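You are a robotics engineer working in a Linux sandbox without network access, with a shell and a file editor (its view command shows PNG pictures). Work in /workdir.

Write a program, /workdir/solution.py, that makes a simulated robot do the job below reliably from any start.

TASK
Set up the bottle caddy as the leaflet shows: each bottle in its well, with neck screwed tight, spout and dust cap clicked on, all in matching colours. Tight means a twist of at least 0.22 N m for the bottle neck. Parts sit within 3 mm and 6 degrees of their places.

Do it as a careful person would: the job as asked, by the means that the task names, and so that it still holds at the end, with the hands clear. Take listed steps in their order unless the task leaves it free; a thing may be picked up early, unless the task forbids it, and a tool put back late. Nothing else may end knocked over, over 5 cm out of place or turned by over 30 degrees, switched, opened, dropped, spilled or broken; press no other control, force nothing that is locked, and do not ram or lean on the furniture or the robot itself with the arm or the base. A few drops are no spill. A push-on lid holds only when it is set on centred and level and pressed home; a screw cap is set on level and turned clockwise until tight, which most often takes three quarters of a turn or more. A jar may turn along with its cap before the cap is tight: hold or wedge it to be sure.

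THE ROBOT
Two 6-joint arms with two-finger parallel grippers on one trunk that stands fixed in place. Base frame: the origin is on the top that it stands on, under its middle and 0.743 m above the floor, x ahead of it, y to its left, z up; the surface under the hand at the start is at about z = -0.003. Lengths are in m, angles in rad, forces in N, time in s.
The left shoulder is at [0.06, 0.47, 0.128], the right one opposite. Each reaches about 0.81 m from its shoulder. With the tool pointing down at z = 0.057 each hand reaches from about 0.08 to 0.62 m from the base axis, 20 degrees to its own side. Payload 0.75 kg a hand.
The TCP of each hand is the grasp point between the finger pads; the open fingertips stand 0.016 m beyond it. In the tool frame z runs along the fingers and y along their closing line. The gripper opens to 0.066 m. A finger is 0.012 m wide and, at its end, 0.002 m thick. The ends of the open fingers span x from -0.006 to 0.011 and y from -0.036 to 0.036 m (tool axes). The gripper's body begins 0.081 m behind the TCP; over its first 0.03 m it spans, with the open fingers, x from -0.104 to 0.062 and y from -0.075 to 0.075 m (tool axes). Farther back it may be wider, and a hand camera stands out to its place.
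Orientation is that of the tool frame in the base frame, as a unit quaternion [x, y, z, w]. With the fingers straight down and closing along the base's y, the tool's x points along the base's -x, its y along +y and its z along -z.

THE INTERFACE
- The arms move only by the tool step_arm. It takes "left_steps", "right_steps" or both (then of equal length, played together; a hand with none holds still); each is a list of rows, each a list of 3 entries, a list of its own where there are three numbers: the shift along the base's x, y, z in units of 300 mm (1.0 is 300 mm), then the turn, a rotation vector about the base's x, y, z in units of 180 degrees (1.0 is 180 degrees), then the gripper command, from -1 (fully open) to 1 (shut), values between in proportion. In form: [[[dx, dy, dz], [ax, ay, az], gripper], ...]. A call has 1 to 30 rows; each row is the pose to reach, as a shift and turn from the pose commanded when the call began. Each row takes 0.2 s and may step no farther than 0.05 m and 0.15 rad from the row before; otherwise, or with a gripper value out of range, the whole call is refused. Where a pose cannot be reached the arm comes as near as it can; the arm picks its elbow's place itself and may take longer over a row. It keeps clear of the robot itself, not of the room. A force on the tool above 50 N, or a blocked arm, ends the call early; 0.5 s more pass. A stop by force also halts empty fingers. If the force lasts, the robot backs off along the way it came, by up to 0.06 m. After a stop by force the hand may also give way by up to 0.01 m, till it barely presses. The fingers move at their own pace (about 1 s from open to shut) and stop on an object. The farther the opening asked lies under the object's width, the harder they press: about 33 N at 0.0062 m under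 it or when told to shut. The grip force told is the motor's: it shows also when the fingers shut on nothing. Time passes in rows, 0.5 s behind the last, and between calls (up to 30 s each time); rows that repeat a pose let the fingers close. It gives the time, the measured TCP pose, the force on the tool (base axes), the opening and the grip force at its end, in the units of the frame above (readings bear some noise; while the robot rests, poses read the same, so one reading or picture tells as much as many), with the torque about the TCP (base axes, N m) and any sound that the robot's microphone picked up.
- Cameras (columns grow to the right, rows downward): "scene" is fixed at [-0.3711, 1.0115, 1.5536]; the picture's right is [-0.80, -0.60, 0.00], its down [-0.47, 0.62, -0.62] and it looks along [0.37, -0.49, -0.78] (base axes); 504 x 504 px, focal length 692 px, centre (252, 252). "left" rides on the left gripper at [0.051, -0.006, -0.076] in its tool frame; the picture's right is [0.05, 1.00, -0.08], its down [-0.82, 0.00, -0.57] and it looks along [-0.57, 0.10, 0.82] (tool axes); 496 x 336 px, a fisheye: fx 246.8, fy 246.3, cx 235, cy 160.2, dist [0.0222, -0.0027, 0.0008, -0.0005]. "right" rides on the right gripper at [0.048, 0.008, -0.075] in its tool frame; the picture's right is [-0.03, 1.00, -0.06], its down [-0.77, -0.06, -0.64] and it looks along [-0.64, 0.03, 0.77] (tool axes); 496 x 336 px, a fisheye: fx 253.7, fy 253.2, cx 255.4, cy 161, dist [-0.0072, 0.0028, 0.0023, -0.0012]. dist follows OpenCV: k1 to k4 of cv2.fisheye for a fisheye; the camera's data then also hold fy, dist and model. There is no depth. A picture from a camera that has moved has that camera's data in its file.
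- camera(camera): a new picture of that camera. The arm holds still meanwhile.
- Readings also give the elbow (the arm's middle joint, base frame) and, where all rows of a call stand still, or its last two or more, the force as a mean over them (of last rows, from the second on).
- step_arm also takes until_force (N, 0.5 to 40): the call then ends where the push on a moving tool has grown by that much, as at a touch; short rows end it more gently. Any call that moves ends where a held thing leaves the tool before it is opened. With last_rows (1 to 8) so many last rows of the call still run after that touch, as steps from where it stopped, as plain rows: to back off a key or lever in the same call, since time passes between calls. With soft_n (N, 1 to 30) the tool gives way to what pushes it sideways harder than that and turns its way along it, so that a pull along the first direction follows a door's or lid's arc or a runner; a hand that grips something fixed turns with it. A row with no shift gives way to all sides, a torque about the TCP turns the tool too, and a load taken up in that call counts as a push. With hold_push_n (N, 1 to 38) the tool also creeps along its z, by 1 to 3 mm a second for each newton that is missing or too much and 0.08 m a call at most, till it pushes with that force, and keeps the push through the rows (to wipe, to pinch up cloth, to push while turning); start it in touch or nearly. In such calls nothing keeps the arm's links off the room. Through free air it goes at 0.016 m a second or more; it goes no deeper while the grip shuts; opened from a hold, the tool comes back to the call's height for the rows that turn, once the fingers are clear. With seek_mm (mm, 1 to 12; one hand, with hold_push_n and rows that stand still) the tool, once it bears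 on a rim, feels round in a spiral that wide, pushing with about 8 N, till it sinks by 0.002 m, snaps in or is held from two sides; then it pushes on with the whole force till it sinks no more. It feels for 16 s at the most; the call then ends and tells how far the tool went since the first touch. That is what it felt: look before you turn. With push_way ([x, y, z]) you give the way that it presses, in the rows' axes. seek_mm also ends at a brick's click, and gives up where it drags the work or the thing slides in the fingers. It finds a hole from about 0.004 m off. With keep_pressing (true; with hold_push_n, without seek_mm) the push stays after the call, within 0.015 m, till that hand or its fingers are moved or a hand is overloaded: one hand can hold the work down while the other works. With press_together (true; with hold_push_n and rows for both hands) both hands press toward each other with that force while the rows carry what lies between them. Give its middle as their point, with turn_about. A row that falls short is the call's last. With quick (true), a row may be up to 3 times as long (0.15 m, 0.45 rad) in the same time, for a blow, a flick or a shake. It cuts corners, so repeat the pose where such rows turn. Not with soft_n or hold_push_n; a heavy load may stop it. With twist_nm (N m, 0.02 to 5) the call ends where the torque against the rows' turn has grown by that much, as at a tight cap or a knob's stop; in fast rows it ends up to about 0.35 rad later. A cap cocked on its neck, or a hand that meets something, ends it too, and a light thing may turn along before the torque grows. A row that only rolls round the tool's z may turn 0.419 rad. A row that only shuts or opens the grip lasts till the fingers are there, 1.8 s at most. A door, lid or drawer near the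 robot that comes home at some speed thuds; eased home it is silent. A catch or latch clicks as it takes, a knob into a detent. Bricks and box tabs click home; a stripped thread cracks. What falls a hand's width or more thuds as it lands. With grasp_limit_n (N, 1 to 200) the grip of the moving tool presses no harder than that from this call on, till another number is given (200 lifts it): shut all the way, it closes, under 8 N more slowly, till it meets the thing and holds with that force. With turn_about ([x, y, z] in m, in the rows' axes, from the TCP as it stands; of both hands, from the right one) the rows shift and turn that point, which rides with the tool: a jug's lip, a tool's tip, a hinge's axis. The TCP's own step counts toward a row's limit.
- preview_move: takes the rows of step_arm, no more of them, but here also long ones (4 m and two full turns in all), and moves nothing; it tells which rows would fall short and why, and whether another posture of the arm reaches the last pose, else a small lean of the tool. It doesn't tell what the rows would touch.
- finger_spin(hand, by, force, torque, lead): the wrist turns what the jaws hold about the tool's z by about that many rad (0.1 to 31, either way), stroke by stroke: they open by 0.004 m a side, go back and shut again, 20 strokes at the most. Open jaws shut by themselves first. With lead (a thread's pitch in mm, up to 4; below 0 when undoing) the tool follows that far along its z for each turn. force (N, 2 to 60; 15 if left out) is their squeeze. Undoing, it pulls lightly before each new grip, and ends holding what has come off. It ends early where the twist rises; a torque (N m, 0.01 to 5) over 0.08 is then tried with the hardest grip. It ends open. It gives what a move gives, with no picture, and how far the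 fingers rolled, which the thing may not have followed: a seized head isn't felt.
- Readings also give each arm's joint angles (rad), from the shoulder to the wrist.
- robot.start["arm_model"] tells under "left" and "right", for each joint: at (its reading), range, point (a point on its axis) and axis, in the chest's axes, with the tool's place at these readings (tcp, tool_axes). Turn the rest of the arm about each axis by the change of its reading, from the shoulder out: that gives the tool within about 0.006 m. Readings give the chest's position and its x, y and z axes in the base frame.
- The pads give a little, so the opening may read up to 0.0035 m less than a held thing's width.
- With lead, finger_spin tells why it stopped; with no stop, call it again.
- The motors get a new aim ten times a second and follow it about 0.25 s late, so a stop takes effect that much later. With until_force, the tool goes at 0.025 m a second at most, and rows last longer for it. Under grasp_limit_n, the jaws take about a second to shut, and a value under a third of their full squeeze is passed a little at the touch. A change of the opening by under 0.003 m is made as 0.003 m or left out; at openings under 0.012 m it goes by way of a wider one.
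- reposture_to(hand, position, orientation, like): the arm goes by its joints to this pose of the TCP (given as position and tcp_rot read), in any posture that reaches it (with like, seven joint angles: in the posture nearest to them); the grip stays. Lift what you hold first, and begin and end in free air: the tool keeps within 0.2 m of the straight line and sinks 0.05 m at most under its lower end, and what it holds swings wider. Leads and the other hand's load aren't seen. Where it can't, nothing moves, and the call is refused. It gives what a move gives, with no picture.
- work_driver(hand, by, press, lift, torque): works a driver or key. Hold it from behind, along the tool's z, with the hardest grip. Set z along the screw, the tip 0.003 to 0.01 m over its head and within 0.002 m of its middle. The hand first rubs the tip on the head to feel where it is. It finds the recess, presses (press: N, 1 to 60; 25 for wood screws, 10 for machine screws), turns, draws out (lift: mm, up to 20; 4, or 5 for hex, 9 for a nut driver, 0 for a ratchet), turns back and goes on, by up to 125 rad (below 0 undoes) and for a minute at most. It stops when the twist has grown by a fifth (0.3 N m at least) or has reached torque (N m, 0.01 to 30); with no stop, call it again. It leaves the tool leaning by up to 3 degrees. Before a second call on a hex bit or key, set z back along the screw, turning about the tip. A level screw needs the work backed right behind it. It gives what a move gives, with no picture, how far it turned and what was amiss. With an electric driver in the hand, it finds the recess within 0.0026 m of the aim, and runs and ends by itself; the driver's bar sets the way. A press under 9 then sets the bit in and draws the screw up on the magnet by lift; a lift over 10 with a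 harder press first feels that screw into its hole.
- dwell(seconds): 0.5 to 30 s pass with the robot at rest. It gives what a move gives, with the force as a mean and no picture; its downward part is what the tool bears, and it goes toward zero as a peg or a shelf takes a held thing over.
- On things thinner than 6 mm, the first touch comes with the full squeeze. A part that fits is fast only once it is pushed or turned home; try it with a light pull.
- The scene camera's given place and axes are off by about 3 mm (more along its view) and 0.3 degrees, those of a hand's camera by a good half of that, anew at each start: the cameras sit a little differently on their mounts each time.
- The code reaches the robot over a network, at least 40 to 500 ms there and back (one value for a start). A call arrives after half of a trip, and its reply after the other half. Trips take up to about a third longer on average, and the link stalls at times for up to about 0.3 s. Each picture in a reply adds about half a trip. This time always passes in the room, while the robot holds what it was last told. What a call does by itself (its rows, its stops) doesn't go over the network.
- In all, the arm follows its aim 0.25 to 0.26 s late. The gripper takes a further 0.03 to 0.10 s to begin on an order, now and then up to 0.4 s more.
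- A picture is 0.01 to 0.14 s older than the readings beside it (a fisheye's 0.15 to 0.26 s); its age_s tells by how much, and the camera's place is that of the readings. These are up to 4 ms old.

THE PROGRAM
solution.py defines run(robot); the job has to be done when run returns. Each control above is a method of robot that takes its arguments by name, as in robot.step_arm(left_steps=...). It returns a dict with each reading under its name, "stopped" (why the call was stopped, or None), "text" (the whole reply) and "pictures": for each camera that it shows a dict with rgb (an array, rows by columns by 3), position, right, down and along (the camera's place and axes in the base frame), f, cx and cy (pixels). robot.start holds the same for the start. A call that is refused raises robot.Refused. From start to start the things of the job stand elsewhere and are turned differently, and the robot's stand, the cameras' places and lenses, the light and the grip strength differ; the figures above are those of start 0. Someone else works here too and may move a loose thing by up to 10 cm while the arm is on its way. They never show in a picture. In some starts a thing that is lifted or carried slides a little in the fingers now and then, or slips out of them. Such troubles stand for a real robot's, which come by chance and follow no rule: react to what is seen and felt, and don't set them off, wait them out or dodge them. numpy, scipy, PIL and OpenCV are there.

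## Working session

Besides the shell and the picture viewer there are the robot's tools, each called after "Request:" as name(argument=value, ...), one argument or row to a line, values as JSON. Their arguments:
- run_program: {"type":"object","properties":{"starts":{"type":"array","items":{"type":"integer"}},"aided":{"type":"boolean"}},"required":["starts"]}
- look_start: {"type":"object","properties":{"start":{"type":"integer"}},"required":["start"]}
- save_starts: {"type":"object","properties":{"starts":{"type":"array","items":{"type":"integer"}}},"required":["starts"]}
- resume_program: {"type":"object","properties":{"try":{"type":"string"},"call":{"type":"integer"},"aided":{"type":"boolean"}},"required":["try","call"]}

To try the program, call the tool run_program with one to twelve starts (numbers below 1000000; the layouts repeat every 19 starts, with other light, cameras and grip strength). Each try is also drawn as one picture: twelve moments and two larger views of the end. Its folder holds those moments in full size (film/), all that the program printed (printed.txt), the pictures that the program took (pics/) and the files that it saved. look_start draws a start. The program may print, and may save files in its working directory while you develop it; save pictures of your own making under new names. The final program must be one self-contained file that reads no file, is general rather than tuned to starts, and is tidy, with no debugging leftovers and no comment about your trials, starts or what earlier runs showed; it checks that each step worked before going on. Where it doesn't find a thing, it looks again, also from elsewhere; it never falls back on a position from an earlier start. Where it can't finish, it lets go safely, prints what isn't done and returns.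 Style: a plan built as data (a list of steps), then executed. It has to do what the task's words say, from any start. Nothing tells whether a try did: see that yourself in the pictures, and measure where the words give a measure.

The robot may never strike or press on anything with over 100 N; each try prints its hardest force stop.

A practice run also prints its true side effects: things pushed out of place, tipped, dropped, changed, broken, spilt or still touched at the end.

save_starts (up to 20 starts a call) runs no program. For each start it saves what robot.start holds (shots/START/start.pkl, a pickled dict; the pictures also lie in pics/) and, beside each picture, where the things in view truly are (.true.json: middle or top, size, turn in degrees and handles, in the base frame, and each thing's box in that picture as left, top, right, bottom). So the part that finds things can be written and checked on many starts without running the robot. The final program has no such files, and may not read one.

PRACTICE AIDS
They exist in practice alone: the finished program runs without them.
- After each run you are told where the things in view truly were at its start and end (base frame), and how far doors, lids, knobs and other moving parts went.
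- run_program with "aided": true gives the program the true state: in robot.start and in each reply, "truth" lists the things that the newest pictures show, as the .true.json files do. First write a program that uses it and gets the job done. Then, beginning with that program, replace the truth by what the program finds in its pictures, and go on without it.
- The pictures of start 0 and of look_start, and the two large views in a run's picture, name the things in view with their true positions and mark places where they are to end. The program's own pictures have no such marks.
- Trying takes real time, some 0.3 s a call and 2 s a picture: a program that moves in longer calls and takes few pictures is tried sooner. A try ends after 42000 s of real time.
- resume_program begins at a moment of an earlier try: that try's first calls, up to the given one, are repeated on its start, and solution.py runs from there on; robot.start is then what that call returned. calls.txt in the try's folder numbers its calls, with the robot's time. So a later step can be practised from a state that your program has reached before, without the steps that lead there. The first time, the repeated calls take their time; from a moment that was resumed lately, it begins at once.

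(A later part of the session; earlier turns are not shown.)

View /workdir/v/a.png

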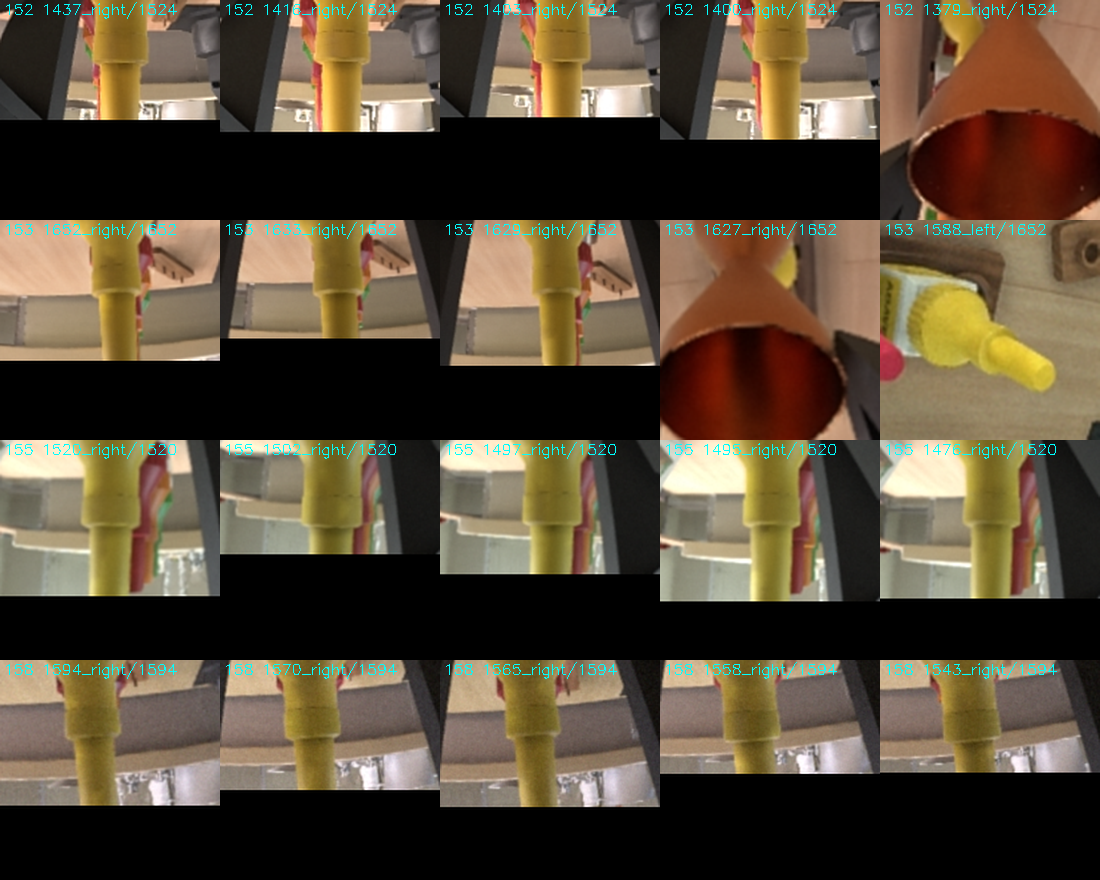

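View /workdir/v/b.png

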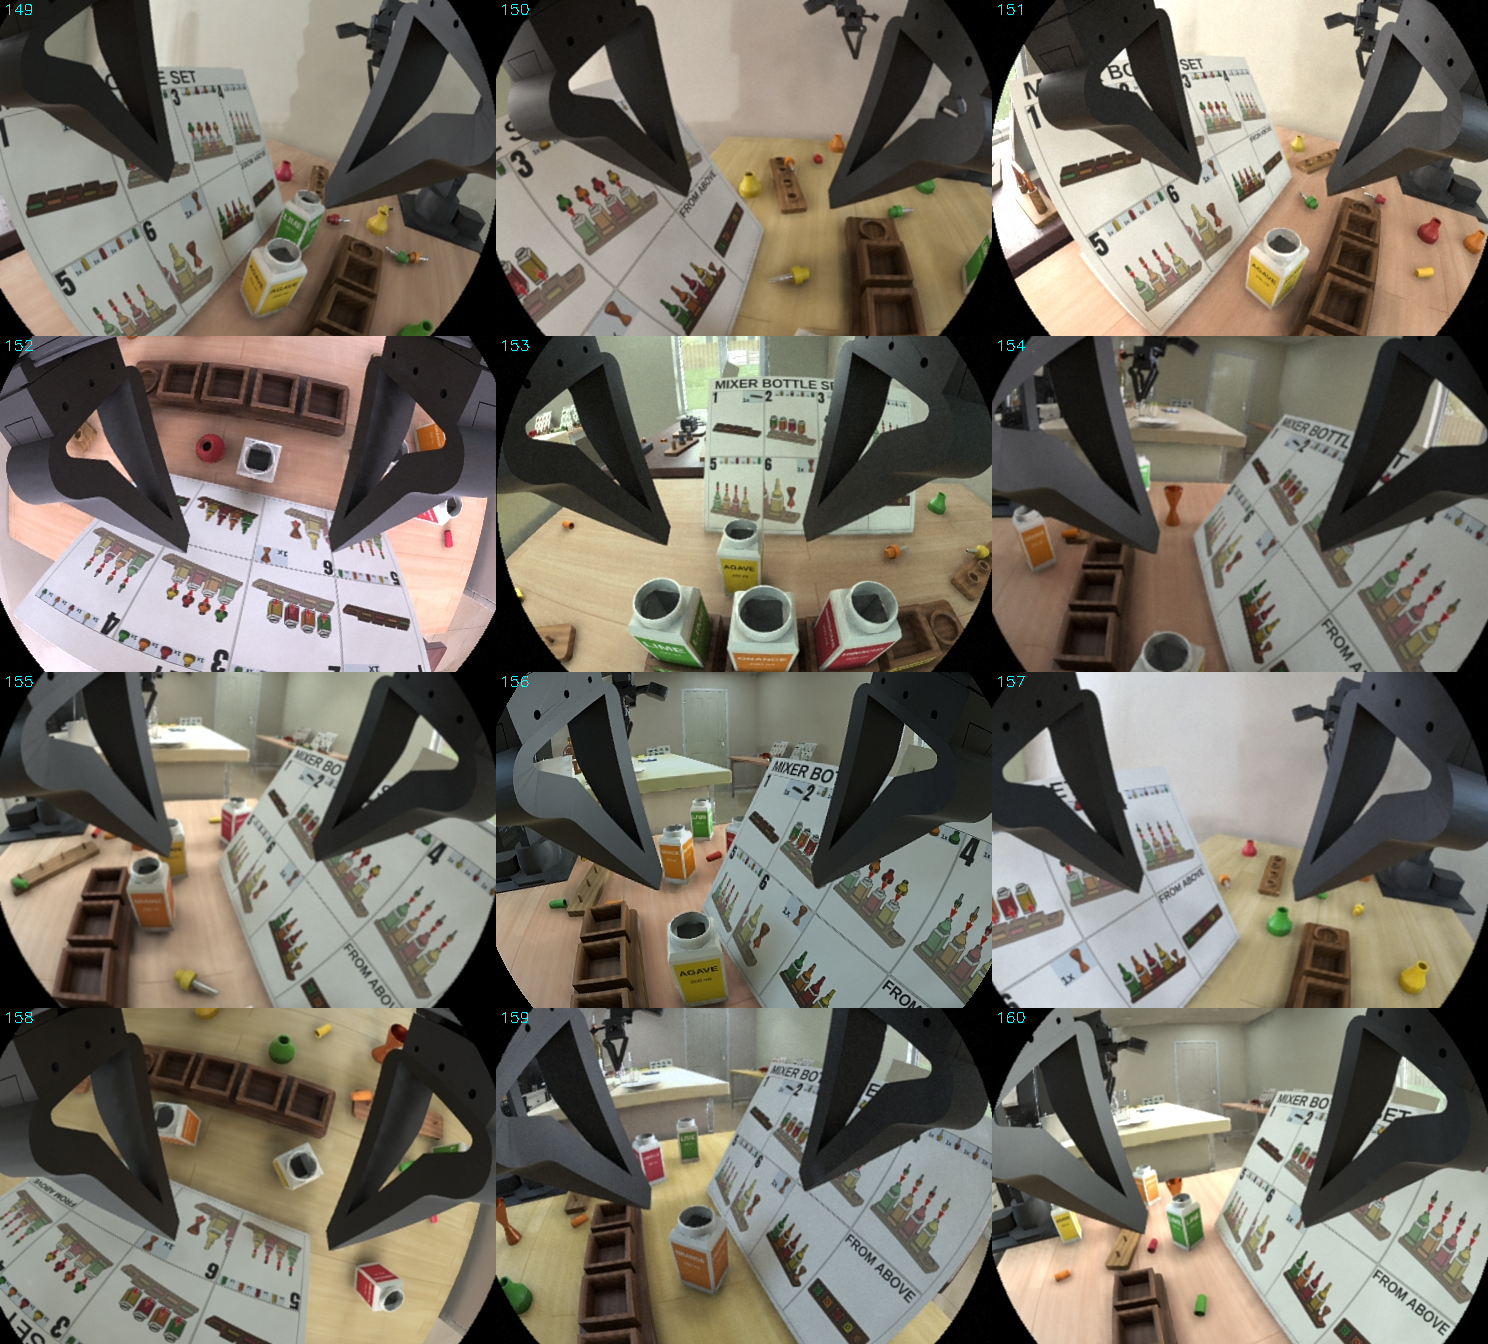

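```bash
cd /workdir && md5sum solution.py runs/045_start149/solution.py; grep -n "WELLS\|COLOURS" solution.py | cut -c1-170; grep -n "def seat" -A10 solution.py; grep -n "^import\|^from\|open(\|load(" solution.py
```

```text
8178050716cc4093267eaac6f2ac293d  solution.py
8178050716cc4093267eaac6f2ac293d  runs/045_start149/solution.py
24:COLOURS = ("green", "orange", "red", "yellow")
200:WELLS, RING, WELL_FLOOR, WELL_RIM = -150 + 78 * np.arange(4), 155.6, 18.2, 42.3  # along the caddy, and heights
215:                   + [block(33, 33, WELL_FLOOR, WELL_RIM, x=x)[0] for x in WELLS] + lathe((WELL_FLOOR, 22.6), (29, 22.6), x=RING),
216:                   [section(WELL_RIM, 0, 33, 33, x) for x in WELLS] + [section(29, r, x=RING) for r in (19.1, 22.6)], 6),
938:PARTS = [(kind, colour) for kind in RESTS for colour in (["copper"] if kind == "jigger" else COLOURS)]
1369:            spots = self.caddy.world((front + X * WELLS[k]) * MM)
1371:            match[k] += [likeness(view.colours(view.project(spots)), colour) @ seen for colour in COLOURS]
1372:        return {COLOURS[c]: WELLS[k] for k, c in zip(*linear_sum_assignment(-match))}
1893:        later.things = later.things + [self.room.base(Thing(part.kind, colour, part.pose, part.size))[0] for colour in COLOURS]
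1383:    def seat(self, part):
1384-        """The pose in which the part is to end."""
1385-        place = [self.wells.get(part.colour, RING), BEHIND_LABEL, WELL_FLOOR + SEATS[part.kind].height]
1386-        return self.caddy.pose @ shift(np.multiply(place, MM * self.caddy.size))
1387-
1388-    def near_seat(self, part):
1389-        return length(gap(part.pose, self.seat(part))[0]) < 0.025 and part.axis[2] > 0.8
1390-
1391-    def base(self, part):
1392-        """What the part goes onto, as one thing, and all else that may hide it."""
1393-        if part.kind not in BASES:
7:import itertools
8:from collections import Counter, namedtuple
9:from contextlib import suppress
10:from functools import cached_property
12:import cv2
13:import numpy as np
14:from numpy.linalg import inv as inverse
15:from scipy.ndimage import gaussian_filter, maximum_filter
16:from scipy.optimize import linear_sum_assignment
17:from scipy.sparse import coo_matrix
18:from scipy.sparse.csgraph import connected_components, dijkstra
19:from scipy.spatial import ConvexHull
20:from scipy.spatial.transform import Rotation
```

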